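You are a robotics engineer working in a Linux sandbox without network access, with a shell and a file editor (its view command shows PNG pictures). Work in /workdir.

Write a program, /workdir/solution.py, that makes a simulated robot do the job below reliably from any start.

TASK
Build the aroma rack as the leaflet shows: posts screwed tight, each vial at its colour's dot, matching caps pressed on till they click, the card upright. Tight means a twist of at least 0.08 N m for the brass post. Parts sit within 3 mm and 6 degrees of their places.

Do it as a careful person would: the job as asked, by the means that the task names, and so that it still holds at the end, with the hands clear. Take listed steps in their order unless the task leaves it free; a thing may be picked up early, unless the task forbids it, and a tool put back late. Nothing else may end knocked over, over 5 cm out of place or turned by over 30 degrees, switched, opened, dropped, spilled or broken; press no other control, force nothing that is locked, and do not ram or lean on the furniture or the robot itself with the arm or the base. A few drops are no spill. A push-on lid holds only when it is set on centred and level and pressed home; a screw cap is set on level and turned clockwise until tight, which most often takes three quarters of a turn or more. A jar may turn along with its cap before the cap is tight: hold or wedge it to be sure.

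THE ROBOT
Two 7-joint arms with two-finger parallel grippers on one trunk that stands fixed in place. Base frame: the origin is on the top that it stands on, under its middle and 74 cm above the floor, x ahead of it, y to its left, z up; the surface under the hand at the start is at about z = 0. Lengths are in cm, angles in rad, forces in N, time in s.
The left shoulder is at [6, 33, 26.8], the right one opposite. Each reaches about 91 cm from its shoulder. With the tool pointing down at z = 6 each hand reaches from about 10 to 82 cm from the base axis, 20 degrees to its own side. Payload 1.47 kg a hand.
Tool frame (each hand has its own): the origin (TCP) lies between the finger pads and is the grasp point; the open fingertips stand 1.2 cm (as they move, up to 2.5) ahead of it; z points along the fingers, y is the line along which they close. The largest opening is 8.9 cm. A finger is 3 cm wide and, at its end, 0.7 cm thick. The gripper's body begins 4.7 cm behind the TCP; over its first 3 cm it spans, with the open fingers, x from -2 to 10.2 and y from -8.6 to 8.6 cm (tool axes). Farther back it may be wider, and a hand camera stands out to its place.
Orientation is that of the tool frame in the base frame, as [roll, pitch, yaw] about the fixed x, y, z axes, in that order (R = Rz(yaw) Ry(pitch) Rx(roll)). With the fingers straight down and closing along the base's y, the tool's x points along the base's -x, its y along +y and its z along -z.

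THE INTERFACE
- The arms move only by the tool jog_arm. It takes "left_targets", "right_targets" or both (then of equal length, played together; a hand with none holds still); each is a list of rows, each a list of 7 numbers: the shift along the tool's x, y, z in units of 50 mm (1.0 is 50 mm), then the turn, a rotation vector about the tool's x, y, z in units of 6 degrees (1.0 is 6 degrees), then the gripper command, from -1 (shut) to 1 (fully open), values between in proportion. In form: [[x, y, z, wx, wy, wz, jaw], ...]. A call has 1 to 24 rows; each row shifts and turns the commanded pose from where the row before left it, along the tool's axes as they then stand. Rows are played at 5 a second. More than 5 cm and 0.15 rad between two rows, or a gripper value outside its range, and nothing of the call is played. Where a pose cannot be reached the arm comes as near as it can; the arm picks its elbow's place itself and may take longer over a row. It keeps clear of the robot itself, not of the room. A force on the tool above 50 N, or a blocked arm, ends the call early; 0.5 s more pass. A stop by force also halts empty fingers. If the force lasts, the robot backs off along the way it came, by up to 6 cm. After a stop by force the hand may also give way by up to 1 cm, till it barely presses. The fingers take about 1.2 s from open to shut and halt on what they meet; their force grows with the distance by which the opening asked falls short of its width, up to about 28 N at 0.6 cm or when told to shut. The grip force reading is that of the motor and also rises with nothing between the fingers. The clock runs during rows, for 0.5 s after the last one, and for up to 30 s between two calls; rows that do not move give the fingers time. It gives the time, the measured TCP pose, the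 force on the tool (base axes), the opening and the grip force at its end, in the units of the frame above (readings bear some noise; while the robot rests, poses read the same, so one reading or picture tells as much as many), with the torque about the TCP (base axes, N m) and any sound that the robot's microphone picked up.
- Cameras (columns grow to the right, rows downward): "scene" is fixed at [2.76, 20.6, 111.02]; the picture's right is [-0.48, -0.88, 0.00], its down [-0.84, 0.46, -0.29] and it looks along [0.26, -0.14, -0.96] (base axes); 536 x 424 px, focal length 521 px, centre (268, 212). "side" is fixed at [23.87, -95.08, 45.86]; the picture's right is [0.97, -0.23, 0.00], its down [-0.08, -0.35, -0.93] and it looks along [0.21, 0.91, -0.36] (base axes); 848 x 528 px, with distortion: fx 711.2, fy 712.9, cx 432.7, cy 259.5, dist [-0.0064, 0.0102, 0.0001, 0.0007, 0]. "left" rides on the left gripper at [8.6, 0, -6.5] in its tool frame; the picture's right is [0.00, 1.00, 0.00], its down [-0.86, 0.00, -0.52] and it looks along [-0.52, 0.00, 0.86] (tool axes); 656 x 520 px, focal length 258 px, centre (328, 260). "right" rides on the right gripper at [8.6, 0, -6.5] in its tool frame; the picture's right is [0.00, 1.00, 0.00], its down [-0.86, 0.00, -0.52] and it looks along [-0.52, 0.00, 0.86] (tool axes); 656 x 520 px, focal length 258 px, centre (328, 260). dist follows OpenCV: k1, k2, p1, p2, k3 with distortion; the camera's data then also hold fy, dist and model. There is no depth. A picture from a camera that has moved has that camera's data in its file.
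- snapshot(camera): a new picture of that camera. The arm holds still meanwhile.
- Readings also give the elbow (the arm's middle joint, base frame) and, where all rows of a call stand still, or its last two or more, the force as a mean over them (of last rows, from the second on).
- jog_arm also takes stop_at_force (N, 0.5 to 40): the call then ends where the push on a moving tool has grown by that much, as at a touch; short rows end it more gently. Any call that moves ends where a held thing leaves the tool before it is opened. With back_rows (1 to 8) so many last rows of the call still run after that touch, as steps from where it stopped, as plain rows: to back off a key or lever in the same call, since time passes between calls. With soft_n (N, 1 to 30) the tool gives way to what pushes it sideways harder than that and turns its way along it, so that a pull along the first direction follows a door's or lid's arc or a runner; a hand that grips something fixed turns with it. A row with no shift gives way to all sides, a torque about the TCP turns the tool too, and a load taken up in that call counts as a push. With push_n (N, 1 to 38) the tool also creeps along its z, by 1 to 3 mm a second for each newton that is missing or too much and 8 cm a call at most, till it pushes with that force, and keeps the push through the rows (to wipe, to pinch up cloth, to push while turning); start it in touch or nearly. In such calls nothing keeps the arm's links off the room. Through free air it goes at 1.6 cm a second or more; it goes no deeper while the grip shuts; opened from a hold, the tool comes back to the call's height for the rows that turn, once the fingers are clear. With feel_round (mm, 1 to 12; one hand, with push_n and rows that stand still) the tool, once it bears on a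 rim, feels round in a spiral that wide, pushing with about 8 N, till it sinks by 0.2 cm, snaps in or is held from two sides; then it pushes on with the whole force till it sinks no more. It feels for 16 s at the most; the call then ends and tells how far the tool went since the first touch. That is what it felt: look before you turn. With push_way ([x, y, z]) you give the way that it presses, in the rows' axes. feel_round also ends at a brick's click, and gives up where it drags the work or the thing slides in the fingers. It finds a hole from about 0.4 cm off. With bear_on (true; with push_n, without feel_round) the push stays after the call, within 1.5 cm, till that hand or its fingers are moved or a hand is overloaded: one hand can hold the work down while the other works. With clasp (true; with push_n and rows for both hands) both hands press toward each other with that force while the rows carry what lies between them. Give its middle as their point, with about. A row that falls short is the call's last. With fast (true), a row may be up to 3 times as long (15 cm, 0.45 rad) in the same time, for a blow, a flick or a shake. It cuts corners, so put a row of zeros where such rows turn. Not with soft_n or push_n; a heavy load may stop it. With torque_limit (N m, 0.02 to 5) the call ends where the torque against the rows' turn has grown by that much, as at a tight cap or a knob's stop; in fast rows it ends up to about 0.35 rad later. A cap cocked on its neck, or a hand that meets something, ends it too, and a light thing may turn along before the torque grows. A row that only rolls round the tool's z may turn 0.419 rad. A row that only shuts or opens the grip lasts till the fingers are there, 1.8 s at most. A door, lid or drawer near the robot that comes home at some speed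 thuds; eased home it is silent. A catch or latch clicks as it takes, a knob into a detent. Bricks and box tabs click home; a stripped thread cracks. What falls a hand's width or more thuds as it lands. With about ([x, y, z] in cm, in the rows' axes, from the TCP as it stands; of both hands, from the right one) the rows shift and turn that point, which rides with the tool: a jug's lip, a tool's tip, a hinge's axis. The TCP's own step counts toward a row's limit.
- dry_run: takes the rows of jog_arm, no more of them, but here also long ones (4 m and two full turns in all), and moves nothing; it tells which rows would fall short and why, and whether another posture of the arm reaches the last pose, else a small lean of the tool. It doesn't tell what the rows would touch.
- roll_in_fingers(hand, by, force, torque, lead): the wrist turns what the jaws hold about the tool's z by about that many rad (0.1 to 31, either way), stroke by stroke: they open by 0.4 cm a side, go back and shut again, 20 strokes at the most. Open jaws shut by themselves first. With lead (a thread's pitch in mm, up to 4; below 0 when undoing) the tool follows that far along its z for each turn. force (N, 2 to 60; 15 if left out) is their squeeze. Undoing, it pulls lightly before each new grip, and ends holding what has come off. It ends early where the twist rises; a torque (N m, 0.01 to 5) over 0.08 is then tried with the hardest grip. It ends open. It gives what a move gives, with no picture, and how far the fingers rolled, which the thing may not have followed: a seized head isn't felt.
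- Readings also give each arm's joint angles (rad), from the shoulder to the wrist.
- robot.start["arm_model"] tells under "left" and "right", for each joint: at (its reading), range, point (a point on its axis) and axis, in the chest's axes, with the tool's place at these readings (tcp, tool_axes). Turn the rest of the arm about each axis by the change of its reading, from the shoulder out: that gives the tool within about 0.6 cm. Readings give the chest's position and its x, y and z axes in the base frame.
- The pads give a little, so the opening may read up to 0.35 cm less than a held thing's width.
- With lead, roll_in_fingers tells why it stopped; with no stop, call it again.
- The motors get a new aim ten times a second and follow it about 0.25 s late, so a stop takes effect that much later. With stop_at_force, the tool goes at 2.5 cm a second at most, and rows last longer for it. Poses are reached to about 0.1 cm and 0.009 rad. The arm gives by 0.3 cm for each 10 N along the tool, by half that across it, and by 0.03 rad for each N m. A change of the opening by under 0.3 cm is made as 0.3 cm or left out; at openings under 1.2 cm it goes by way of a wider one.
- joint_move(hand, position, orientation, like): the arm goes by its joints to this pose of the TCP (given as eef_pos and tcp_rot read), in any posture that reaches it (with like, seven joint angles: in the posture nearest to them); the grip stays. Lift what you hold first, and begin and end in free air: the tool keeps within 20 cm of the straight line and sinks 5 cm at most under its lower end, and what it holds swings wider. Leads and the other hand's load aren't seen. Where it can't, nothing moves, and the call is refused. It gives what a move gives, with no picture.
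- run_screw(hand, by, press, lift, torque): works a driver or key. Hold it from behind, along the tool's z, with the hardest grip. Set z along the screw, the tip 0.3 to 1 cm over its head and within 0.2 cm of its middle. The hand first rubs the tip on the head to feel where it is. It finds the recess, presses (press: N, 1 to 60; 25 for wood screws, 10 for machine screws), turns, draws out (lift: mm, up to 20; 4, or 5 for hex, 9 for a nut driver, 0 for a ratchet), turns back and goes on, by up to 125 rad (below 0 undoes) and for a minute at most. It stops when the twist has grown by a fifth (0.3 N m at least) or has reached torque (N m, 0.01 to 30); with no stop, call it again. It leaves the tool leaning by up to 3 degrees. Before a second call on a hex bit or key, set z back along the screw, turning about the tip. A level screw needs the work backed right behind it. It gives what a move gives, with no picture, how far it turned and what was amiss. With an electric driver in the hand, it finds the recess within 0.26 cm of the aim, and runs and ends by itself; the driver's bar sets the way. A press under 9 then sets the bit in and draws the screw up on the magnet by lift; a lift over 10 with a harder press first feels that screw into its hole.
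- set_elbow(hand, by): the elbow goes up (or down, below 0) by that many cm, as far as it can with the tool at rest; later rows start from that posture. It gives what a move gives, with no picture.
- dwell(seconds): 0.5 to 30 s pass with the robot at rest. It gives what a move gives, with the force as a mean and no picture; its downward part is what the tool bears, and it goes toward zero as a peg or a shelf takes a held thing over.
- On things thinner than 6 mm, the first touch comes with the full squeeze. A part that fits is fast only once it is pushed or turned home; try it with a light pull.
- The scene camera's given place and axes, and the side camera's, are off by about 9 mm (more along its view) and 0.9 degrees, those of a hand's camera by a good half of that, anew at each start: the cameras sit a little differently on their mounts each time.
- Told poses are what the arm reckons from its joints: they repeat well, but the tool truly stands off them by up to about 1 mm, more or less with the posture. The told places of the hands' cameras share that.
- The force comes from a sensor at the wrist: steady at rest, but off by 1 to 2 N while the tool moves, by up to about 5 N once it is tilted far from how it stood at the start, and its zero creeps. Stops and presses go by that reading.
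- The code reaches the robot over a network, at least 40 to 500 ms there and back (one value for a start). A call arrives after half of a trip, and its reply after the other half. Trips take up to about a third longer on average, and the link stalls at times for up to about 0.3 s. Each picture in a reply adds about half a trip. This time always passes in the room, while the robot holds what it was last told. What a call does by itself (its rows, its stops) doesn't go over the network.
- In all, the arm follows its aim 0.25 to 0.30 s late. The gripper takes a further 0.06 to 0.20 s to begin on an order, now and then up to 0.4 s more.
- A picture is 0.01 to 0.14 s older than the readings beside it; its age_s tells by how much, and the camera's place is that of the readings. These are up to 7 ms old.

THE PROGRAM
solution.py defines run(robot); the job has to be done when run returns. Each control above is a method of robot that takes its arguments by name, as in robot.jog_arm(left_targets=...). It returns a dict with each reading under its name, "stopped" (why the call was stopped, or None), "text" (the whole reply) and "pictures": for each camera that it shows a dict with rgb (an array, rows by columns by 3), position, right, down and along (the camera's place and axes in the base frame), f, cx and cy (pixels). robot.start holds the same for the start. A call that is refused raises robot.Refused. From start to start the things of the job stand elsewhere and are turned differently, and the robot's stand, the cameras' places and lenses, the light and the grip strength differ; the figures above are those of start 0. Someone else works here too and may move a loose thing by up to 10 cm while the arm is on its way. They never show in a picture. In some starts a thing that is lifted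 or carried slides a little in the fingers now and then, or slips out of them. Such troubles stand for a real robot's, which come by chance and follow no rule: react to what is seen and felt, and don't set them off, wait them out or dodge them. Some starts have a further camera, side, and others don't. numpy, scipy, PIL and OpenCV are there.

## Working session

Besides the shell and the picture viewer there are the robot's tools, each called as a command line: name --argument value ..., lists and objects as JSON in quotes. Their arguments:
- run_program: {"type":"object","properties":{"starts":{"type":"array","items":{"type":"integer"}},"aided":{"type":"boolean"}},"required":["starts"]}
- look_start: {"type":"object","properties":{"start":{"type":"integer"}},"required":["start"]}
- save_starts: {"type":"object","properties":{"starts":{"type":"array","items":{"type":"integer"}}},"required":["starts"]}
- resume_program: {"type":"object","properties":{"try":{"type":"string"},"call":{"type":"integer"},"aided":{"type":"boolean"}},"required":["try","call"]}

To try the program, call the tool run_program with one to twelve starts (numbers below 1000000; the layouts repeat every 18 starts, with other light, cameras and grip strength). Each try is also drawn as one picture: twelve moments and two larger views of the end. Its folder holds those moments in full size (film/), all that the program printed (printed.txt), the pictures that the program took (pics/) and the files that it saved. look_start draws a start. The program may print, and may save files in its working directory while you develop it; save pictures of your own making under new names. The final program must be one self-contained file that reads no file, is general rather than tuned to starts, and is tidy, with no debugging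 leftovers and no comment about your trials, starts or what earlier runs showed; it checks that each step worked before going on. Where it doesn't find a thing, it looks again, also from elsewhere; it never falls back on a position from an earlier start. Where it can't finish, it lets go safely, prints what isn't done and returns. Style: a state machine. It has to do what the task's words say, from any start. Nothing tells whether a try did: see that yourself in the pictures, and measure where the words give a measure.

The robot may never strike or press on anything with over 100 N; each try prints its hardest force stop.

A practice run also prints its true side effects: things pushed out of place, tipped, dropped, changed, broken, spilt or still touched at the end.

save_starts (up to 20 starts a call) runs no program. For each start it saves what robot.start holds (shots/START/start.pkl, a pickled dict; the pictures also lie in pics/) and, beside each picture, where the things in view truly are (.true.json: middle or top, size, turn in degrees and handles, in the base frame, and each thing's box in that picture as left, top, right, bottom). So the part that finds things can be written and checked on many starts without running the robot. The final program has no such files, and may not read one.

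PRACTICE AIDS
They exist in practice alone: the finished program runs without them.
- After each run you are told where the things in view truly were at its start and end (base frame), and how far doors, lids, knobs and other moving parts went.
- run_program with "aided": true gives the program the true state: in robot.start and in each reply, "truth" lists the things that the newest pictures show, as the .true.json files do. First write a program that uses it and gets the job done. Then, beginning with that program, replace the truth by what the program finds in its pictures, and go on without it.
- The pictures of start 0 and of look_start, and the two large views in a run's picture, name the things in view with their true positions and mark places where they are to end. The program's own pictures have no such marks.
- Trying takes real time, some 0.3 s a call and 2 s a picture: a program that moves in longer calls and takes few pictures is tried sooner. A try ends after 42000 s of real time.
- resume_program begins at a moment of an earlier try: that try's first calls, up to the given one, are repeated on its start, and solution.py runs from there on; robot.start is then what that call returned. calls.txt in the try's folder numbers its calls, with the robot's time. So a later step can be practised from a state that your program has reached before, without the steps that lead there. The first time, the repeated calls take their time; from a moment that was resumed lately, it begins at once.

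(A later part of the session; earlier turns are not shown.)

```bash
cd /workdir; cat src/a_head.py src/b_arm.py src/c_world.py
```

```text
"""Builds the aroma rack: base, posts, rail, vials, caps and card, in the leaflet's order.

Lengths are in cm, angles in rad, forces in N.  A pose is a 4 x 4 matrix in the base frame.
"""
import itertools
import math
from collections import Counter, namedtuple

import cv2
import numpy as np
from scipy.optimize import linear_sum_assignment
from scipy.spatial.transform import Rotation

HANDS = ("left", "right")
OTHER = {"left": "right", "right": "left"}
EX, EY, EZ = np.eye(3)
DEG = math.pi / 180


# ---------------------------------------------------------------------------------------------
# Geometry
# ---------------------------------------------------------------------------------------------

def turn(vector):
    return Rotation.from_rotvec(vector).as_matrix()


def turn_vector(matrix):
    return Rotation.from_matrix(matrix).as_rotvec()


def pose(position=(0, 0, 0), rotation=None):
    result = np.eye(4)
    result[:3, 3] = position
    if rotation is not None:
        result[:3, :3] = rotation
    return result


def flat_pose(x, y, z, yaw=0.0):
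    return pose((x, y, z), turn(EZ * yaw))


def inverse(frame):
    return pose(-frame[:3, :3].T @ frame[:3, 3], frame[:3, :3].T)


def apply(frame, points):
    return np.asarray(points, float) @ frame[:3, :3].T + frame[:3, 3]


def shifted(frame, shift):
    result = np.array(frame)
    result[..., :3, 3] += shift
    return result


def twist(step):
    """The pose of a small step given as shift and rotation vector."""
    return pose(step[:3], turn(step[3:]))


def unit(vector):
    vector = np.asarray(vector, float)
    return vector / np.maximum(np.linalg.norm(vector, axis=-1, keepdims=True), 1e-9)


def length(vector):
    return float(np.linalg.norm(vector))


def wrap(angle):
    return (angle + math.pi) % (2 * math.pi) - math.pi


def heading(vector):
    return math.atan2(vector[1], vector[0])


def level(angle):
    return np.array([math.cos(angle), math.sin(angle), 0.0])


def angle_between(a, b):
    return math.acos(np.clip(unit(a) @ unit(b), -1, 1))


def align(a, b):
    """The shortest rotation that takes direction a to direction b."""
    axis = np.cross(a, b)
    if length(axis) < 1e-9:
        axis = np.cross(a, EX if abs(unit(a)[0]) < 0.9 else EY)
    return turn(unit(axis) * angle_between(a, b))


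def axis_pose(position, axis):
    return pose(position, align(EZ, axis))


def tilt(frame):
    return angle_between(frame[:3, 2], EZ)


def is_lying(frame):
    return abs(frame[2, 2]) < 0.7


def tool_down(yaw, pitch=0.0, roll=0.0):
    """Fingers down, camera toward yaw; pitch > 0 lowers the camera, roll leans over a finger."""
    return turn(EZ * yaw) @ np.diag([1.0, -1.0, -1.0]) @ turn(-EY * pitch) @ turn(EX * roll)


def gap(a, b):
    """Distance and angle between two poses."""
    return length(a[:3, 3] - b[:3, 3]), length(turn_vector(a[:3, :3].T @ b[:3, :3]))


def between(a, b, share):
    step = turn_vector(a[:3, :3].T @ b[:3, :3]) * share
    return pose(a[:3, 3] + (b[:3, 3] - a[:3, 3]) * share, a[:3, :3] @ turn(step))


# ---------------------------------------------------------------------------------------------
# The robot's body: kinematics and covering spheres
# ---------------------------------------------------------------------------------------------

OPEN = 8.9
# Spheres of the right arm's links with all joints at zero, from its foot: link, x, y, z, radius.
# The left arm is its mirror image.
LINK_SPHERES = np.array([
    (1, 0, 0.5, 20, 4.9), (1, 0, 1.0, 26.8, 5.4), (2, 0, 5.0, 26.8, 5.2),
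    (2, 0, 9.3, 26.3, 5.2), (2, 0, 9.3, 32.5, 4.8), (2, 0, 9.0, 38.5, 5.0), (2, 0, 4.5, 38.5, 4.9),
    (2, 0, 0, 39, 4.9), (2, 0, 0, 45, 4.7), (3, 1.5, -0.5, 50.5, 4.8), (3, 5.25, 0, 56.1, 5.0),
    (4, 5.25, -4.5, 56.1, 4.8), (4, 5.25, -9, 56.1, 4.8), (4, 1.5, -9, 61, 4.5),
    (4, -2.5, -8.5, 66, 4.6), (4, -2.5, -4.5, 66.5, 4.5), (4, -2.5, 0, 67, 4.6),
    (4, -2.5, 0, 72.5, 4.3), (5, -2.5, -0.5, 77.5, 4.4), (5, -2.5, -5, 81.5, 3.6),
    (5, -2.5, -8.5, 85.5, 3.4), (5, -2.5, -8.5, 90.3, 4.2), (6, -2.5, -4, 90.3, 4.2),
    (6, -2.5, 0.5, 90.3, 4.3), (6, -6.5, 0, 89.5, 4.2), (6, -10.1, 0, 88.5, 4.4),
    (6, -10.1, 0, 94, 4.2), (6, -10.1, 0, 97.5, 4.2)], float)
FOOT_RADIUS, COLUMN_RADIUS = 6.4, 4.9


def reach_of_tips(opening):
    """How far the fingertips stand ahead of the TCP: they swing on 5.5 cm links."""
    return math.sqrt(5.5 ** 2 - (opening / 2 - 0.89) ** 2) - 3.01


def hand_spheres(opening):
    """Spheres (x, y, z, radius) that cover gripper and camera in the tool frame."""
    tip, pad = reach_of_tips(opening), opening / 2
    finger = [(x, pad + 0.32, tip - back, 0.33) for x in np.linspace(-1.2, 1.2, 5)
              for back in (0.33, 0.8, 1.3)]
    finger += [(x, pad + y, tip - 0.05, 0.05) for x in (-1.45, 1.45) for y in (0.05, 0.6)]
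    finger += [(x, pad + 1.1, tip - 1.65, 0.15) for x in (-1.4, -0.5, 0.5, 1.4)]
    finger += [(x, pad + 0.62, tip - back, 0.65) for x in (-0.95, 0, 0.95) for back in (2.1, 3, 3.9)]
    finger += [(0, pad + 1.3, tip - 5.2, 1.4), (0, pad + 2.9, tip - 6.3, 1.2),
               (0, pad + 3.9, tip - 7.2, 1.1)]
    spheres = finger + [(x, -y, z, r) for x, y, z, r in finger]
    spheres += [(x, y, -6.1, 1.5) for x in (-1.2, 1.2) for y in (-3.7, -1.25, 1.25, 3.7)]
    spheres += [(0, y, z, 3.7) for y in (-1.7, 1.7) for z in (-9.5, -13)]
    spheres += [(8.8, y, -6.9, 1.9) for y in (-0.6, 0.6)] + [(6.6, 0, -8.4, 1.0), (4.6, 0, -9.8, 1.0)]
    return np.array(spheres)


class Arm:
    """Kinematics of one arm; every method takes a batch of postures or poses."""

    def __init__(self, model, chest):
        self.zero = np.array(model["at"], float)
        self.low, self.high = np.array(model["range"], float).T
        self.point = np.array(model["point"], float) + chest
        self.axis = unit(model["axis"])
        axes = Rotation.from_matrix(np.array(model["tool_axes"], float).T).as_matrix()
        self.tcp = pose(np.array(model["tcp"], float) + chest, axes)
        self.cross = np.array([np.cross(axis, -np.eye(3)) for axis in self.axis])
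        links = self.links(np.zeros((1, 7)))[0]
        self.point = np.array([apply(f, p) for f, p in zip(links, self.point)])
        self.axis = np.array([f[:3, :3] @ a for f, a in zip(links, self.axis)])
        self.cross = np.array([np.cross(axis, -np.eye(3)) for axis in self.axis])
        self.tcp, self.zero = links[7] @ self.tcp, np.zeros(7)
        self.foot = self.point[0] * (1, 1, 0)
        self.sense = float(np.sign(self.axis[0, 2]))
        self.wrist_sense = float(np.sign(self.axis[6] @ self.tcp[:3, 2]))
        self.link_of = LINK_SPHERES[:, 0].astype(int)
        self.centres = LINK_SPHERES[:, 1:4] * (1, self.sense, 1) + self.foot

    def links(self, postures):
        """How each link has moved from the zero posture, the fixed foot first."""
        angles = (np.asarray(postures, float) - self.zero)[..., None, None]
        turns = np.eye(3) + np.sin(angles) * self.cross + (1 - np.cos(angles)) * (self.cross @ self.cross)
        steps = np.zeros(turns.shape[:2] + (4, 4))
        steps[..., :3, :3], steps[..., 3, 3] = turns, 1
        steps[..., :3, 3] = self.point - (turns @ self.point[:, :, None])[..., 0]
        frames = [np.broadcast_to(np.eye(4), steps[:, 0].shape)]
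        for joint in range(7):
            frames.append(frames[-1] @ steps[:, joint])
        return np.stack(frames, 1)

    def tool(self, postures):
        return self.links(postures)[:, 7] @ self.tcp

    def spheres(self, postures):
        """The links' spheres (x, y, z, radius) in the base frame."""
        frames = self.links(postures)[:, self.link_of]
        centres = (frames[..., :3, :3] @ self.centres[:, :, None])[..., 0] + frames[..., :3, 3]
        radii = np.broadcast_to(LINK_SPHERES[:, 4:], centres.shape[:2] + (1,))
        return np.concatenate([centres, radii], -1)

    def guess(self, targets):
        """Elbow-up postures that point the arm at the targets with the wrist rolled to suit."""
        wrists = targets[:, :3, 3] - 22 * targets[:, :3, 2] - self.foot
        bearing = np.arctan2(wrists[:, 1], wrists[:, 0])
        postures = np.tile([0, -0.2, 0, 2.2, 0, 1.1, 0], (len(targets), 1))
        postures[:, 0] = bearing * self.sense
        upright = self.tool(postures)
        step = np.swapaxes(upright[:, :3, :3], 1, 2) @ targets[:, :3, :3]
        roll = np.arctan2(step[:, 1, 0] - step[:, 0, 1], step[:, 0, 0] + step[:, 1, 1])
        postures[:, 6] = roll * self.wrist_sense
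        return np.clip(postures, self.low + 0.1, self.high - 0.1)

    def solve(self, targets, seeds, rounds=30, margin=0.06, settle=0.0):
        """Damped least squares from the seeds; gives the postures and which of them arrived."""
        postures = np.array(np.broadcast_to(seeds, (len(targets), 7)), float)
        low, high = self.low + margin, self.high - margin
        for count in range(rounds + 1):
            frames = self.links(postures)
            tools = frames[:, 7] @ self.tcp
            spin = Rotation.from_matrix(targets[:, :3, :3] @ np.swapaxes(tools[:, :3, :3], 1, 2))
            error = np.hstack([(targets[:, :3, 3] - tools[:, :3, 3]) / 30, spin.as_rotvec()])
            size = np.linalg.norm(error, axis=1)
            if count == rounds or (size.max() < 2e-4 and not settle):
                return postures, size < 3e-3
            axes = (frames[:, :7, :3, :3] @ self.axis[:, :, None])[..., 0]
            points = (frames[:, :7, :3, :3] @ self.point[:, :, None])[..., 0] + frames[:, :7, :3, 3]
            levers = np.cross(axes, tools[:, None, :3, 3] - points) / 30
            jacobian = np.concatenate([levers, axes], -1)
            push = (jacobian @ error[:, :, None])[..., 0]
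            jacobian *= ~(((postures <= low) & (push < 0)) | ((postures >= high) & (push > 0)))[..., None]
            normal = np.swapaxes(jacobian, 1, 2) @ jacobian
            normal += (1e-4 + 0.05 * size ** 2)[:, None, None] * np.eye(6)
            drift = np.zeros_like(postures)
            if count < rounds - 5:
                drift[:, 2] = -settle * postures[:, 2]
            error -= (drift[:, None] @ jacobian)[:, 0]
            step = drift + (jacobian @ np.linalg.solve(normal, error[:, :, None]))[..., 0]
            step /= np.maximum(1, np.abs(step).max(1, keepdims=True) / 0.5)
            postures = np.clip(postures + step, low, high)


# ---------------------------------------------------------------------------------------------
# The kit, the work board and the room
# ---------------------------------------------------------------------------------------------
# A part's frame has its origin in the middle of its foot and z up; x runs along the base (toward
# the card slot), the rail and the card.

BOARD = np.array([32.0, 80.0, 0.9])
BOARD_TOP = BOARD[2]
BOARD_CUPS = [(-2.5, 25), (-5.5, 32), (4.5, 25), (-12.5, 32), (1.5, 32)]
BOARD_RINGS = [(-10.4, 25), (-10.4, -25)]
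BOARD_CARD_STAND = (9.5, -28)
CUP_RADIUS, CUP_HEIGHT, RING_RADIUS, RING_HEIGHT = 1.72, 2.2, 1.33, 1.0
CARD_STAND = np.array([1.5, 6.0, 1.2])

BASE = np.array([38.0, 7.8, 2.2])
RAIL = np.array([28.0, 4.0, 0.9])
CARD = np.array([7.0, 0.3, 9.0])
HOLES = 4.4 * np.arange(-2, 3)
HOLE_RADIUS, PIN_HOLE_RADIUS, PIN_HOLE_X = 1.275, 0.42, 12.6
ROW_X, ROW_Y, DOT_Y, DOT_Z = -4.0, 0.3, -2.81, 2.265
DOT_RADIUS, DOT_RIM_RADIUS, POCKET_DEPTH = 0.65, 0.87, 1.0
STUD_RADIUS, STUD_HEIGHT = 0.3, 1.0
SLOT_X, HOLDER, SLOT = 14.38, np.array([7.96, 1.18, 1.18]), np.array([7.3, 0.34])
POST_RADIUS, POST_SHOULDER, PIN_RADIUS, PIN_TOP, POST_LENGTH = 0.79, 4.2, 0.385, 5.2, 5.6
VIAL_RADIUS, BAND, STOPPER_RADIUS, STOPPER, VIAL_LENGTH = 1.21, (6.28, 8.48), 0.96, (8.65, 9.6), 9.7
CAP_RADIUS, CAP_BORE, CAP_RIM, CAP_HEIGHT, CAP_SEAT = 1.33, 1.0, 1.74, 1.85, 8.58
HEIGHTS = {"base": BASE[2], "rail": RAIL[2], "card": CARD[2], "post": POST_LENGTH, "vial": VIAL_LENGTH,
           "cap": CAP_HEIGHT}
COLOURS = ("red", "yellow", "green", "purple", "black")


class Solid:
    """A box, or a cylinder about its z, given by its middle's pose and its half sizes."""

    def __init__(self, frame, half, is_round=False):
        self.frame, self.half, self.is_round = frame, np.array(half, float), is_round
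        self.extent = np.abs(frame[:3, :3]) @ self.half
        self.ball = (*frame[:3, 3], length(self.half))

    def moved(self, frame):
        return Solid(frame @ self.frame, self.half, self.is_round)

    def distance(self, points):
        local = (points - self.frame[:3, 3]) @ self.frame[:3, :3]
        if self.is_round:
            beyond = np.stack([np.hypot(local[..., 0], local[..., 1]), np.abs(local[..., 2])], -1)
            beyond -= self.half[1:]
        else:
            beyond = np.abs(local) - self.half
        return np.linalg.norm(np.maximum(beyond, 0), axis=-1) + np.minimum(beyond.max(-1), 0)

    def hides(self, points, eye, slack=0.04):
        """Which of the points lie behind the solid as seen from the eye."""
        start = (points - self.frame[:3, 3]) @ self.frame[:3, :3]
        way = (eye - self.frame[:3, 3]) @ self.frame[:3, :3] - start + 1e-9
        half = self.half - slack
        a, b = (-half - start) / way, (half - start) / way
        enter, leave = np.minimum(a, b), np.maximum(a, b)
        if self.is_round:
            square = (way[:, :2] ** 2).sum(1)
            nearest = -(start * way)[:, :2].sum(1) / square
            chord = (half[0] ** 2 - (start[:, :2] ** 2).sum(1)) / square + nearest ** 2
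            chord = np.sign(chord) * np.sqrt(np.abs(chord))
            enter[:, 0], leave[:, 0] = nearest - chord, nearest + chord
        return np.maximum(enter.max(1), 0) < np.minimum(leave.min(1), 1)


def near_sight(solids, points, eye):
    """Those of the solids that come near enough to the lines from the points to the eye to hide any."""
    balls, middle = np.array([solid.ball for solid in solids]), points.mean(0)
    offsets, way = balls[:, :3] - middle, eye - middle
    offsets -= np.outer(np.clip(offsets @ way / (way @ way), 0, 1), way)
    spread = np.linalg.norm(points - middle, axis=1).max()
    return itertools.compress(solids, np.linalg.norm(offsets, axis=1) < balls[:, 3] + spread)


def box(size, x=0.0, y=0.0, z=0.0):
    return Solid(pose((x, y, z + size[2] / 2)), np.array(size) / 2)


def cylinder(radius, height, x=0.0, y=0.0, z=0.0):
    return Solid(pose((x, y, z + height / 2)), (radius, radius, height / 2), True)


def clearance(solids, spheres, limit=6.0):
    """The least gap between the solids and each set of spheres, at most the limit."""
    points, radii = spheres[..., :3].reshape(-1, 3), spheres[..., 3].ravel()
    gaps = np.full(len(points), limit)
    pad = radii + limit
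    low, high = points.min(0) - pad.max(), points.max(0) + pad.max()
    for solid in solids:
        middle = solid.frame[:3, 3]
        if (middle + solid.extent < low).any() or (middle - solid.extent > high).any():
            continue
        near = np.flatnonzero(points[:, 2] - pad < middle[2] + solid.extent[2])
        for axis in (1, 0):
            near = near[np.abs(points[near, axis] - middle[axis]) < pad[near] + solid.extent[axis]]
        gaps[near] = np.minimum(gaps[near], solid.distance(points[near]) - radii[near])
    return gaps.reshape(spheres.shape[:-1]).min(-1)


def place_spheres(frames, spheres):
    """The spheres as they stand in each of the frames."""
    centres = np.swapaxes(frames[..., :3, :3] @ spheres[:, :3].T, -1, -2) + frames[..., None, :3, 3]
    return np.concatenate([centres, np.broadcast_to(spheres[:, 3:], centres.shape[:-1] + (1,))], -1)


def sphere_grid(xs, ys, zs, radius):
    return np.array([point + (radius,) for point in itertools.product(xs, ys, zs)], float)


SHAPES = {
    "base": [box(BASE), box(HOLDER, SLOT_X, ROW_Y, BASE[2])] + [
        cylinder(STUD_RADIUS, STUD_HEIGHT, ROW_X + x, ROW_Y, BASE[2]) for x in (-PIN_HOLE_X, PIN_HOLE_X)],
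    "rail": [box(RAIL)],
    "card": [box(CARD)],
    "post": [cylinder(POST_RADIUS, POST_SHOULDER), cylinder(PIN_RADIUS, POST_LENGTH)],
    "vial": [cylinder(VIAL_RADIUS, BAND[1]), cylinder(STOPPER_RADIUS, STOPPER[1])],
    "cap": [cylinder(CAP_RADIUS, CAP_RIM)]}
COVERS = {
    "base": sphere_grid(np.linspace(-18.5, 18.5, 32), (-3.4, 0, 3.4), (0.6, 1.6), 0.6),
    "rail": sphere_grid(np.linspace(-13.6, 13.6, 30), (-1.55, 1.55), (0.45,), 0.45),
    "card": sphere_grid(np.linspace(-3.3, 3.3, 7), (0,), np.linspace(0.2, 8.8, 6), 0.2),
    "post": sphere_grid((0,), (0,), np.linspace(0.8, 4.8, 6), POST_RADIUS),
    "vial": sphere_grid((0,), (0,), np.linspace(1.2, 8.5, 8), VIAL_RADIUS),
    "cap": np.array([tuple(0.45 * level(a))[:2] + (0.92, 0.92) for a in np.arange(6) * 60 * DEG])}
MAST = [cylinder(5.2, 5.5), cylinder(4.2, 10), box((20, 6.4, 3.8), -2.5, 0, 9.4),
        Solid(axis_pose((-8.4, 0, 40), (-13.8, 0, 56)), (2.5, 2.5, 30), True),
        box((24, 22, 40), -12, 0, 68)]


class Part:
    """One part of the kit; pose is None while its place is unknown."""

    def __init__(self, kind, colour=None, number=None):
        self.kind, self.colour, self.pose = kind, colour, None
        self.name = " ".join(str(word) for word in (colour, kind, number) if word)
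        self.last = self.seat = None
        self.done = self.doubted = False

    def solids(self):
        return [] if self.pose is None else [solid.moved(self.pose) for solid in SHAPES[self.kind]]


class World:
    """What is known about the places of the parts, the board and the room around it."""

    def __init__(self):
        self.board, self.least_y, self.frame, self.feet = None, -13.0, list(MAST), []
        self.base, self.rail, self.card = Part("base"), Part("rail"), Part("card")
        self.posts = [Part("post", number=number) for number in (1, 2)]
        self.vials = [Part("vial", colour) for colour in COLOURS]
        self.caps = [Part("cap", colour) for colour in COLOURS]
        self.parts = [self.base, *self.posts, self.rail, *self.vials, *self.caps, self.card]
        self.dots = None

    def set_base(self, frame):
        """Places the base and every part that is seated on it."""
        self.base.pose = frame
        for part in self.parts:
            if part.seat is not None:
                part.pose = None if frame is None else frame @ part.seat

    def place(self, part, frame):
        if part is self.base:
            self.set_base(frame)
        part.pose, part.doubted = frame, False

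    def free_seats(self, part):
        """Where the part may go, as poses on the base."""
        if part.kind == "post":
            seats = [flat_pose(ROW_X + x, ROW_Y, BASE[2]) for x in (-PIN_HOLE_X, PIN_HOLE_X)]
            return [seat for seat in seats if not any(np.array_equal(post.seat, seat) for post in self.posts)]
        if part.kind == "rail":
            return [flat_pose(ROW_X, ROW_Y, BASE[2] + POST_SHOULDER)]
        if part.kind == "card":
            return [flat_pose(SLOT_X, ROW_Y, BASE[2])]
        height = BASE[2] - POCKET_DEPTH + (CAP_SEAT if part.kind == "cap" else 0)
        return [flat_pose(ROW_X + HOLES[self.dots.index(part.colour)], ROW_Y, height)]

    def seat_under(self, part):
        """The free seat in which the part stands already, if there is one."""
        for seat in self.free_seats(part):
            off = inverse(self.base.pose @ seat) @ part.pose
            if length(off[:2, 3]) < 0.35 and off[2, 3] < 0.7 and tilt(off) < 7 * DEG:
                return seat
        return None

    def on_board(self, points, inset=0.0):
        local = apply(inverse(self.board), points)
        return (np.abs(local[..., :2]) < BOARD[:2] / 2 - inset).all(-1)

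    def is_perched(self, part):
        """Whether the part is a post that lies across the board's edge."""
        ends = apply(part.pose, [-0.8 * EZ, (POST_LENGTH + 0.8) * EZ])
        return part.kind == "post" and is_lying(part.pose) and self.on_board(ends).sum() == 1

    def floor(self, points):
        """The height of what bears a thing at these places: the base, the board or the table."""
        heights = np.where(self.on_board(points), BOARD_TOP, 0.0)
        if self.base.pose is None:
            return heights
        on_base = (np.abs(apply(inverse(self.base.pose), points)[..., :2]) < BASE[:2] / 2).all(-1)
        return np.where(on_base, self.base.pose[2, 3] + BASE[2], heights)

    def ground(self):
        table = [box((400, 400, 20), z=-20)]
        return table + ([box((44, 100, 12), 32, -3)] if self.board is None else [box(BOARD).moved(self.board)])

    def holders(self):
        if self.board is None:
            return []
        solids = [cylinder(CUP_RADIUS, CUP_HEIGHT, x, y, BOARD_TOP) for x, y in BOARD_CUPS]
        solids += [cylinder(RING_RADIUS, RING_HEIGHT, x, y, BOARD_TOP) for x, y in BOARD_RINGS]
        solids.append(box(CARD_STAND, *BOARD_CARD_STAND, BOARD_TOP))
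        return [solid.moved(self.board) for solid in solids]

    def room(self):
        """Walls, sill and leaflet around the board, or around all its likely places while unseen."""
        slope = turn(EY * math.atan2(14.6, 26.5))
        leaflet = Solid(pose(np.array([24.7, -38.5, 13.25]) + slope @ (4, 0, 0), slope), (4.2, 22, 15.6))
        solids = [box((200, 20, 200), 0, 72), box((20, 300, 200), 49), box((12, 150, 6), 39, -49, 30),
                  leaflet, box((16, 44, 12), 32, -38.5)]
        boards = [flat_pose(29, y, 0) for y in (self.least_y, 9)] if self.board is None else [self.board]
        return [solid.moved(board) for board in boards for solid in solids]

    def things(self, without=()):
        return self.feet + self.holders() + [s for part in self.parts if part not in without for s in part.solids()]
```

```bash
cd /workdir; cat src/d_plan.py src/e_body.py
```

```text
# ---------------------------------------------------------------------------------------------
# Planning
# ---------------------------------------------------------------------------------------------

PARKED = np.array([1.6, 0.2, -1.7, 0.7, 0.0, 1.7, 0.0])
SINGULAR = 0.15
POSTURE_STYLES = ((0, 0, 0), (0.9, -0.8, 0), (-0.9, 0.8, 0), (0, 0, 1.3), (0, 0, -1.3))


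class Trouble(Exception):
    """A step did not go as planned; the state machine decides what to do about it."""


class NoWay(Trouble):
    """An arm cannot get where it should; it has not moved against anything."""


class Lost(Trouble):
    """A part is not where it was thought to be."""

    def __init__(self, part, why):
        super().__init__(f"the {part.name} {why}")
        self.part = part


class Hopeless(Trouble):
    """Trying again would not help."""


class Planner:
    """Finds postures and ways that keep an arm, its hand and its load clear of everything."""

    def __init__(self, start, world):
        chest = np.array(start["chest position"], float)
        self.arms = {hand: Arm(start["arm_model"][hand], chest) for hand in HANDS}
        self.world, self.columns = world, []
        for arm in self.arms.values():
            x, y, _ = arm.foot
            world.feet += [cylinder(FOOT_RADIUS + 0.1, 1.4, x, y), box((6, 6.4, 5), x - 6.7, y, 1.2)]
            self.columns.append(cylinder(COLUMN_RADIUS, 20, x, y))
        world.frame += self.columns
        self.random = np.random.default_rng(0)
        posture, arm = np.array([start["left_joint angles"]], float), self.arms["left"]
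        spheres = np.vstack([arm.spheres(posture)[0], place_spheres(arm.tool(posture)[0], hand_spheres(OPEN))])
        world.least_y = max(world.least_y, (spheres[:, 1] + spheres[:, 3]).max() - 58.9)

    def hand_gaps(self, tools, opening, without=()):
        """The hand's gaps to the ground and to everything else that stands still."""
        spheres = place_spheres(tools, hand_spheres(opening))
        others = np.minimum(clearance(self.world.things(without), spheres, 2.0),
                            clearance(self.world.frame + self.world.room(), spheres, 3.0) - 0.7)
        return clearance(self.world.ground(), spheres, 2.0), others

    def arm_gap(self, hand, postures, opening, other=PARKED):
        """What is left of the margins between the arm and the robot, the room and the things."""
        arm, other_arm = self.arms[hand], self.arms[OTHER[hand]]
        links = arm.spheres(postures)
        gripper = hand_spheres(opening)
        gripper = np.vstack([gripper[gripper[:, 3] > 0.6], (0, 0, 1, 1.8)])
        wrist, gripper = links[:, arm.link_of >= 5], place_spheres(arm.tool(postures), gripper)
        far = np.concatenate([wrist, gripper], 1)
        moving = np.concatenate([links[:, (arm.link_of > 1) & (arm.link_of < 5)], far], 1)
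        opposite = np.vstack([other_arm.spheres(other[None])[0],
                              apply(other_arm.tool(other[None])[0], [(3, 0, -5)]).ravel().tolist() + [10]])

        def least(a, b):
            apart = np.linalg.norm(a[:, :, None, :3] - b[:, None, :, :3], axis=-1)
            return (apart - a[:, :, None, 3] - b[:, None, :, 3]).min((1, 2))

        return np.min([
            clearance(self.world.room(), moving) - 1.5,
            clearance(self.world.ground() + self.world.things(), links[:, arm.link_of >= 3]) - 1.5,
            clearance(self.columns, wrist) - 3.9, clearance(self.columns, gripper) - 2.6,
            clearance(MAST, moving) - 1.5, least(far, links[:, arm.link_of <= 2]) - 2.6,
            least(moving, opposite[None]) - 3.2], 0)

    def postures(self, hand, ways, opening):
        """Follows each way (a row of tool poses) with the arm: the first posture and its cost."""
        arm = self.arms[hand]
        best, costs = np.zeros((len(ways), 7)), np.full(len(ways), np.inf)
        for style in POSTURE_STYLES:
            todo = np.flatnonzero(costs > 1.0)
            if not len(todo):
                break
            seeds = arm.guess(ways[todo, 0])
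            seeds[:, [0, 2, 4]] += style
            first, good = arm.solve(ways[todo, 0], seeds, 24, 0.14, 0.0 if any(style) else 0.3)
            chain = [first]
            for step in range(1, ways.shape[1]):
                posture, arrived = arm.solve(ways[todo, step], chain[-1], 8, 0.03)
                good &= arrived & (np.abs(posture - chain[-1]).max(1) < 0.6)
                chain.append(posture)
            if not good.any():
                continue
            todo, chain = todo[good], np.stack(chain, 1)[good]
            free = self.arm_gap(hand, chain.reshape(-1, 7), opening).reshape(len(todo), -1).min(1)
            slack = np.minimum(chain - arm.low, arm.high - chain).min(1)
            cost = (3 * np.maximum(0, 0.25 - slack).sum(1) + 2 * np.maximum(0, 0.6 - slack[:, 6])
                    + 0.3 * np.abs(chain[:, 0, 2]) + 0.15 * np.abs(chain[:, 0, 4])
                    + 2 * np.maximum(0, 0.25 - np.abs(chain[:, :, 5]).min(1)) + 0.3 * np.maximum(0, 3 - free))
            cost[free < 0] = np.inf
            better = cost < costs[todo]
            best[todo[better]], costs[todo[better]] = chain[better, 0], cost[better]
        return best, costs

    def travel_gap(self, hand, postures, opening, load, other):
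        """What is left of the wider margins that hold while the arm travels."""
        spheres, without = hand_spheres(opening), ()
        if load is not None:
            part, in_hand = load
            spheres, without = np.vstack([spheres, place_spheres(in_hand, COVERS[part.kind])]), (part,)
        spheres = place_spheres(self.arms[hand].tool(postures), spheres)
        solids = self.world.ground() + self.world.things(without) + self.world.frame + self.world.room()
        return np.minimum(clearance(solids, spheres, 3.0) - 2.5,
                          self.arm_gap(hand, postures, opening, other) - 1.5)

    def is_free(self, hand, a, b, *state):
        """Whether a straight joint move keeps the margins that its ends have, or leads out of a tight spot."""
        shares = np.linspace(0, 1, 3 + int(np.abs(b - a).max() / 0.04))
        line = a + shares[:, None] * (b - a)
        needed = max(min(*self.travel_gap(hand, np.array([a, b]), *state), 0) - 0.3, -2.4)
        for postures in (line[::6], line):
            gaps = self.travel_gap(hand, postures, *state)
            if (gaps < np.minimum(needed, np.maximum.accumulate(gaps) - 0.05)).any():
                return False
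        return True

    def route(self, hand, start, goal, *state):
        """Postures to pass on straight joint moves from start to goal."""
        arm, nodes, checked = self.arms[hand], [start, goal], {}

        def is_free(leg):
            if leg not in checked:
                checked[leg] = self.is_free(hand, nodes[leg[0]], nodes[leg[1]], *state)
            return checked[leg]

        def span(a, b):
            return np.abs((nodes[a] - nodes[b]) * (1, 1, 1, 1, 0.7, 0.7, 0.4)).max() + 0.5

        if is_free((0, 1)):
            return self.split(hand, nodes)
        ends = np.array(nodes)
        least = min(self.travel_gap(hand, ends, *state).min(), 0)
        for attempt in range(6):
            if attempt == 0:
                tools = np.array([shifted(tool, shift) for tool in arm.tool(ends) for shift in (
                    6 * EZ, 14 * EZ, 12 * EZ + 10 * EX, 10 * unit(tool[:3, 3] - arm.foot) + 5 * EZ)])
                extra = arm.solve(tools, np.repeat(ends, 4, 0), 10, 0.15)[0]
            else:
                extra = start + self.random.random((16, 1)) * (goal - start)
                extra += self.random.normal(0, 0.1 + 0.15 * attempt, extra.shape)
                extra[::2, 2] = 0.5 - extra[::2, 0]
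                extra = np.clip(extra, arm.low + 0.2, arm.high - 0.2)
            good = self.travel_gap(hand, extra, *state) > max(least, -2.0 if attempt == 0 else -0.6) - 0.05
            nodes += list(extra[good & (np.abs(extra[:, [1, 5]]).min(1) > SINGULAR)])
            vias = [via for count in (1, 2) for via in itertools.permutations(range(2, len(nodes)), count)]
            for chain in sorted([(0, *via, 1) for via in vias], key=lambda c: sum(map(span, c, c[1:]))):
                legs = sorted(zip(chain, chain[1:]), key=min)
                if all(checked.get(leg, True) for leg in legs) and all(map(is_free, legs)):
                    return self.split(hand, [nodes[index] for index in chain])
        raise NoWay(f"the {hand} arm has no free way")

    def split(self, hand, postures):
        """Halves each leg until the tool keeps close to a straight line on it."""
        result = []
        for a, b in zip(postures, postures[1:]):
            shares = np.linspace(0, 1, 13)[:, None]
            places = self.arms[hand].tool(a + shares * (b - a))[:, :3, 3]
            off_line = np.linalg.norm(places - places[0] - shares * (places[-1] - places[0]), axis=1).max()
            sinking = min(places[0, 2], places[-1, 2]) - places[:, 2].min()
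            middles = a + shares[[6, 5, 7, 4, 8]] * (b - a)
            middle = middles[np.argmax(np.minimum(np.abs(middles[:, 1]), SINGULAR))]
            result += self.split(hand, [a, middle, b]) if off_line > 16 or sinking > 3.5 else [b]
        return result


# ---------------------------------------------------------------------------------------------
# Moving
# ---------------------------------------------------------------------------------------------

ROW_SHIFT, ROW_TURN, ROW_TIME, CALL_ROWS = 5.0, 6 * DEG, 0.2, 24


class Body:
    """The robot's controls in terms of poses, with its readings and what each hand holds."""

    def __init__(self, robot, planner):
        self.robot, self.planner = robot, planner
        self.reading, self.heard = robot.start, []
        self.aim = {hand: self.tool(hand) for hand in HANDS}
        self.jaw = {hand: OPEN for hand in HANDS}
        self.load = {hand: None for hand in HANDS}
        self.retreat = {hand: None for hand in HANDS}

    def tool(self, hand):
        rotation = Rotation.from_euler("xyz", self.reading[hand + "_tcp_rot"]).as_matrix()
        return pose(self.reading[hand + "_eef_pos"], rotation)

    def posture(self, hand):
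        return np.array(self.reading[hand + "_joint angles"], float)

    def opening(self, hand):
        return self.reading[hand + "_gripper_width"]

    def force(self, hand):
        return np.array(self.reading.get(hand + "_mean force", self.reading[hand + "_contact_force"]), float)

    def call(self, control, **arguments):
        try:
            self.reading = getattr(self.robot, control)(**arguments)
        except self.robot.Refused as refusal:
            raise NoWay(f"{control} was refused: {refusal}") from None
        self.heard += [line for line in self.reading["text"].splitlines() if line.startswith("heard")]
        return self.reading

    def rest(self, seconds=0.5):
        self.call("dwell", seconds=seconds)

    def take_aim(self, hand):
        """Takes the measured pose for the commanded one; right for a hand that nothing pushes."""
        self.aim[hand] = self.tool(hand)

    def row(self, hand, start, end):
        step = inverse(start) @ end
        jaw = float(np.clip(2 * self.jaw[hand] / OPEN - 1, -1, 1))
        return [*(step[:3, 3] / ROW_SHIFT).tolist(), *(turn_vector(step[:3, :3]) / ROW_TURN).tolist(), jaw]

    def still_rows(self, hand, count):
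        return [self.row(hand, np.eye(4), np.eye(4))] * count

    def move(self, hand, *targets, speed=12.0, settle=1, **options):
        """Straight lines through the targets; tells whether they were all played."""
        poses = [self.aim[hand]]
        for target in targets:
            start = poses[-1]
            distance, angle = gap(start, target)
            count = max(1, math.ceil(distance / (speed * ROW_TIME)), math.ceil(angle / min(0.14, speed / 60)))
            poses += [between(start, target, (step + 1) / count) for step in range(count)]
        rows = [self.row(hand, a, b) for a, b in zip(poses, poses[1:])] + self.still_rows(hand, settle)
        for first in range(0, len(rows), CALL_ROWS):
            reply = self.call("jog_arm", **{hand + "_targets": rows[first:first + CALL_ROWS]}, **options)
            if reply["stopped"] or "out of reach" in reply["text"]:
                self.take_aim(hand)
                return False
        self.aim[hand] = poses[-1]
        return True

    def go(self, hand, *targets, **options):
        """A move through free air, which has to arrive."""
        if not self.move(hand, *targets, **options):
            raise Trouble(f"the {hand} hand was stopped: {self.reading['stopped'] or 'out of reach'}")
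        distance, angle = gap(self.tool(hand), self.aim[hand])
        if distance > 0.25 or angle > 0.02:
            self.take_aim(hand)

    def set_jaw(self, hand, opening):
        self.jaw[hand] = opening
        self.call("jog_arm", **{hand + "_targets": self.still_rows(hand, 2)})
        return self.opening(hand)

    def back_off(self, hand):
        """Rises straight up to where the hand began its way down among the things."""
        top, self.retreat[hand] = self.retreat[hand], None
        if top is not None:
            self.go(hand, shifted(self.aim[hand], max(0.0, top[2, 3] - self.aim[hand][2, 3]) * EZ), speed=8)

    def swing(self, hand, posture, target=None, halvings=2):
        """One joint move; where the robot refuses it, it is tried in two halves."""
        tool = self.planner.arms[hand].tool(posture[None])[0] if target is None else target
        angles = Rotation.from_matrix(tool[:3, :3]).as_euler("xyz")
        try:
            reply = self.call("joint_move", hand=hand, position=tool[:3, 3].tolist(),
                              orientation=angles.tolist(), like=posture.tolist())
        except NoWay:
            if not halvings:
                raise
            self.swing(hand, (self.posture(hand) + posture) / 2, None, halvings - 1)
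            return self.swing(hand, posture, target, halvings - 1)
        self.aim[hand] = tool
        if reply["stopped"] or gap(self.tool(hand), tool)[0] > 0.5:
            self.take_aim(hand)
            raise Trouble(f"the {hand} arm was stopped: {reply['stopped']}")

    def travel(self, hand, goal, target=None):
        """Brings the arm into the goal posture by joint moves, each checked from where it starts."""
        planner, route = self.planner, []
        self.back_off(hand)
        state = max(self.opening(hand), 1.0), self.load[hand], self.posture(OTHER[hand])
        for _ in range(12):
            if not route or not planner.is_free(hand, self.posture(hand), route[0], *state):
                route = planner.route(hand, self.posture(hand), goal, *state)
            posture = route.pop(0)
            self.swing(hand, posture, None if route else target)
            if not route:
                return
        raise NoWay(f"the {hand} arm does not get into its posture")

    def is_parked(self, hand):
        return self.tool(hand)[2, 3] > 55

    def park(self, hand):
        if not self.is_parked(hand):
            self.travel(hand, PARKED)

    def reach(self, hand, target, posture, opening=None):
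        """Parks the other arm and brings the tool to the target in the given posture, with that opening."""
        self.park(OTHER[hand])
        if opening is not None and opening < self.jaw[hand]:
            self.back_off(hand)
            self.set_jaw(hand, opening)
        self.travel(hand, posture, target)
        if opening is not None:
            self.set_jaw(hand, opening)
```

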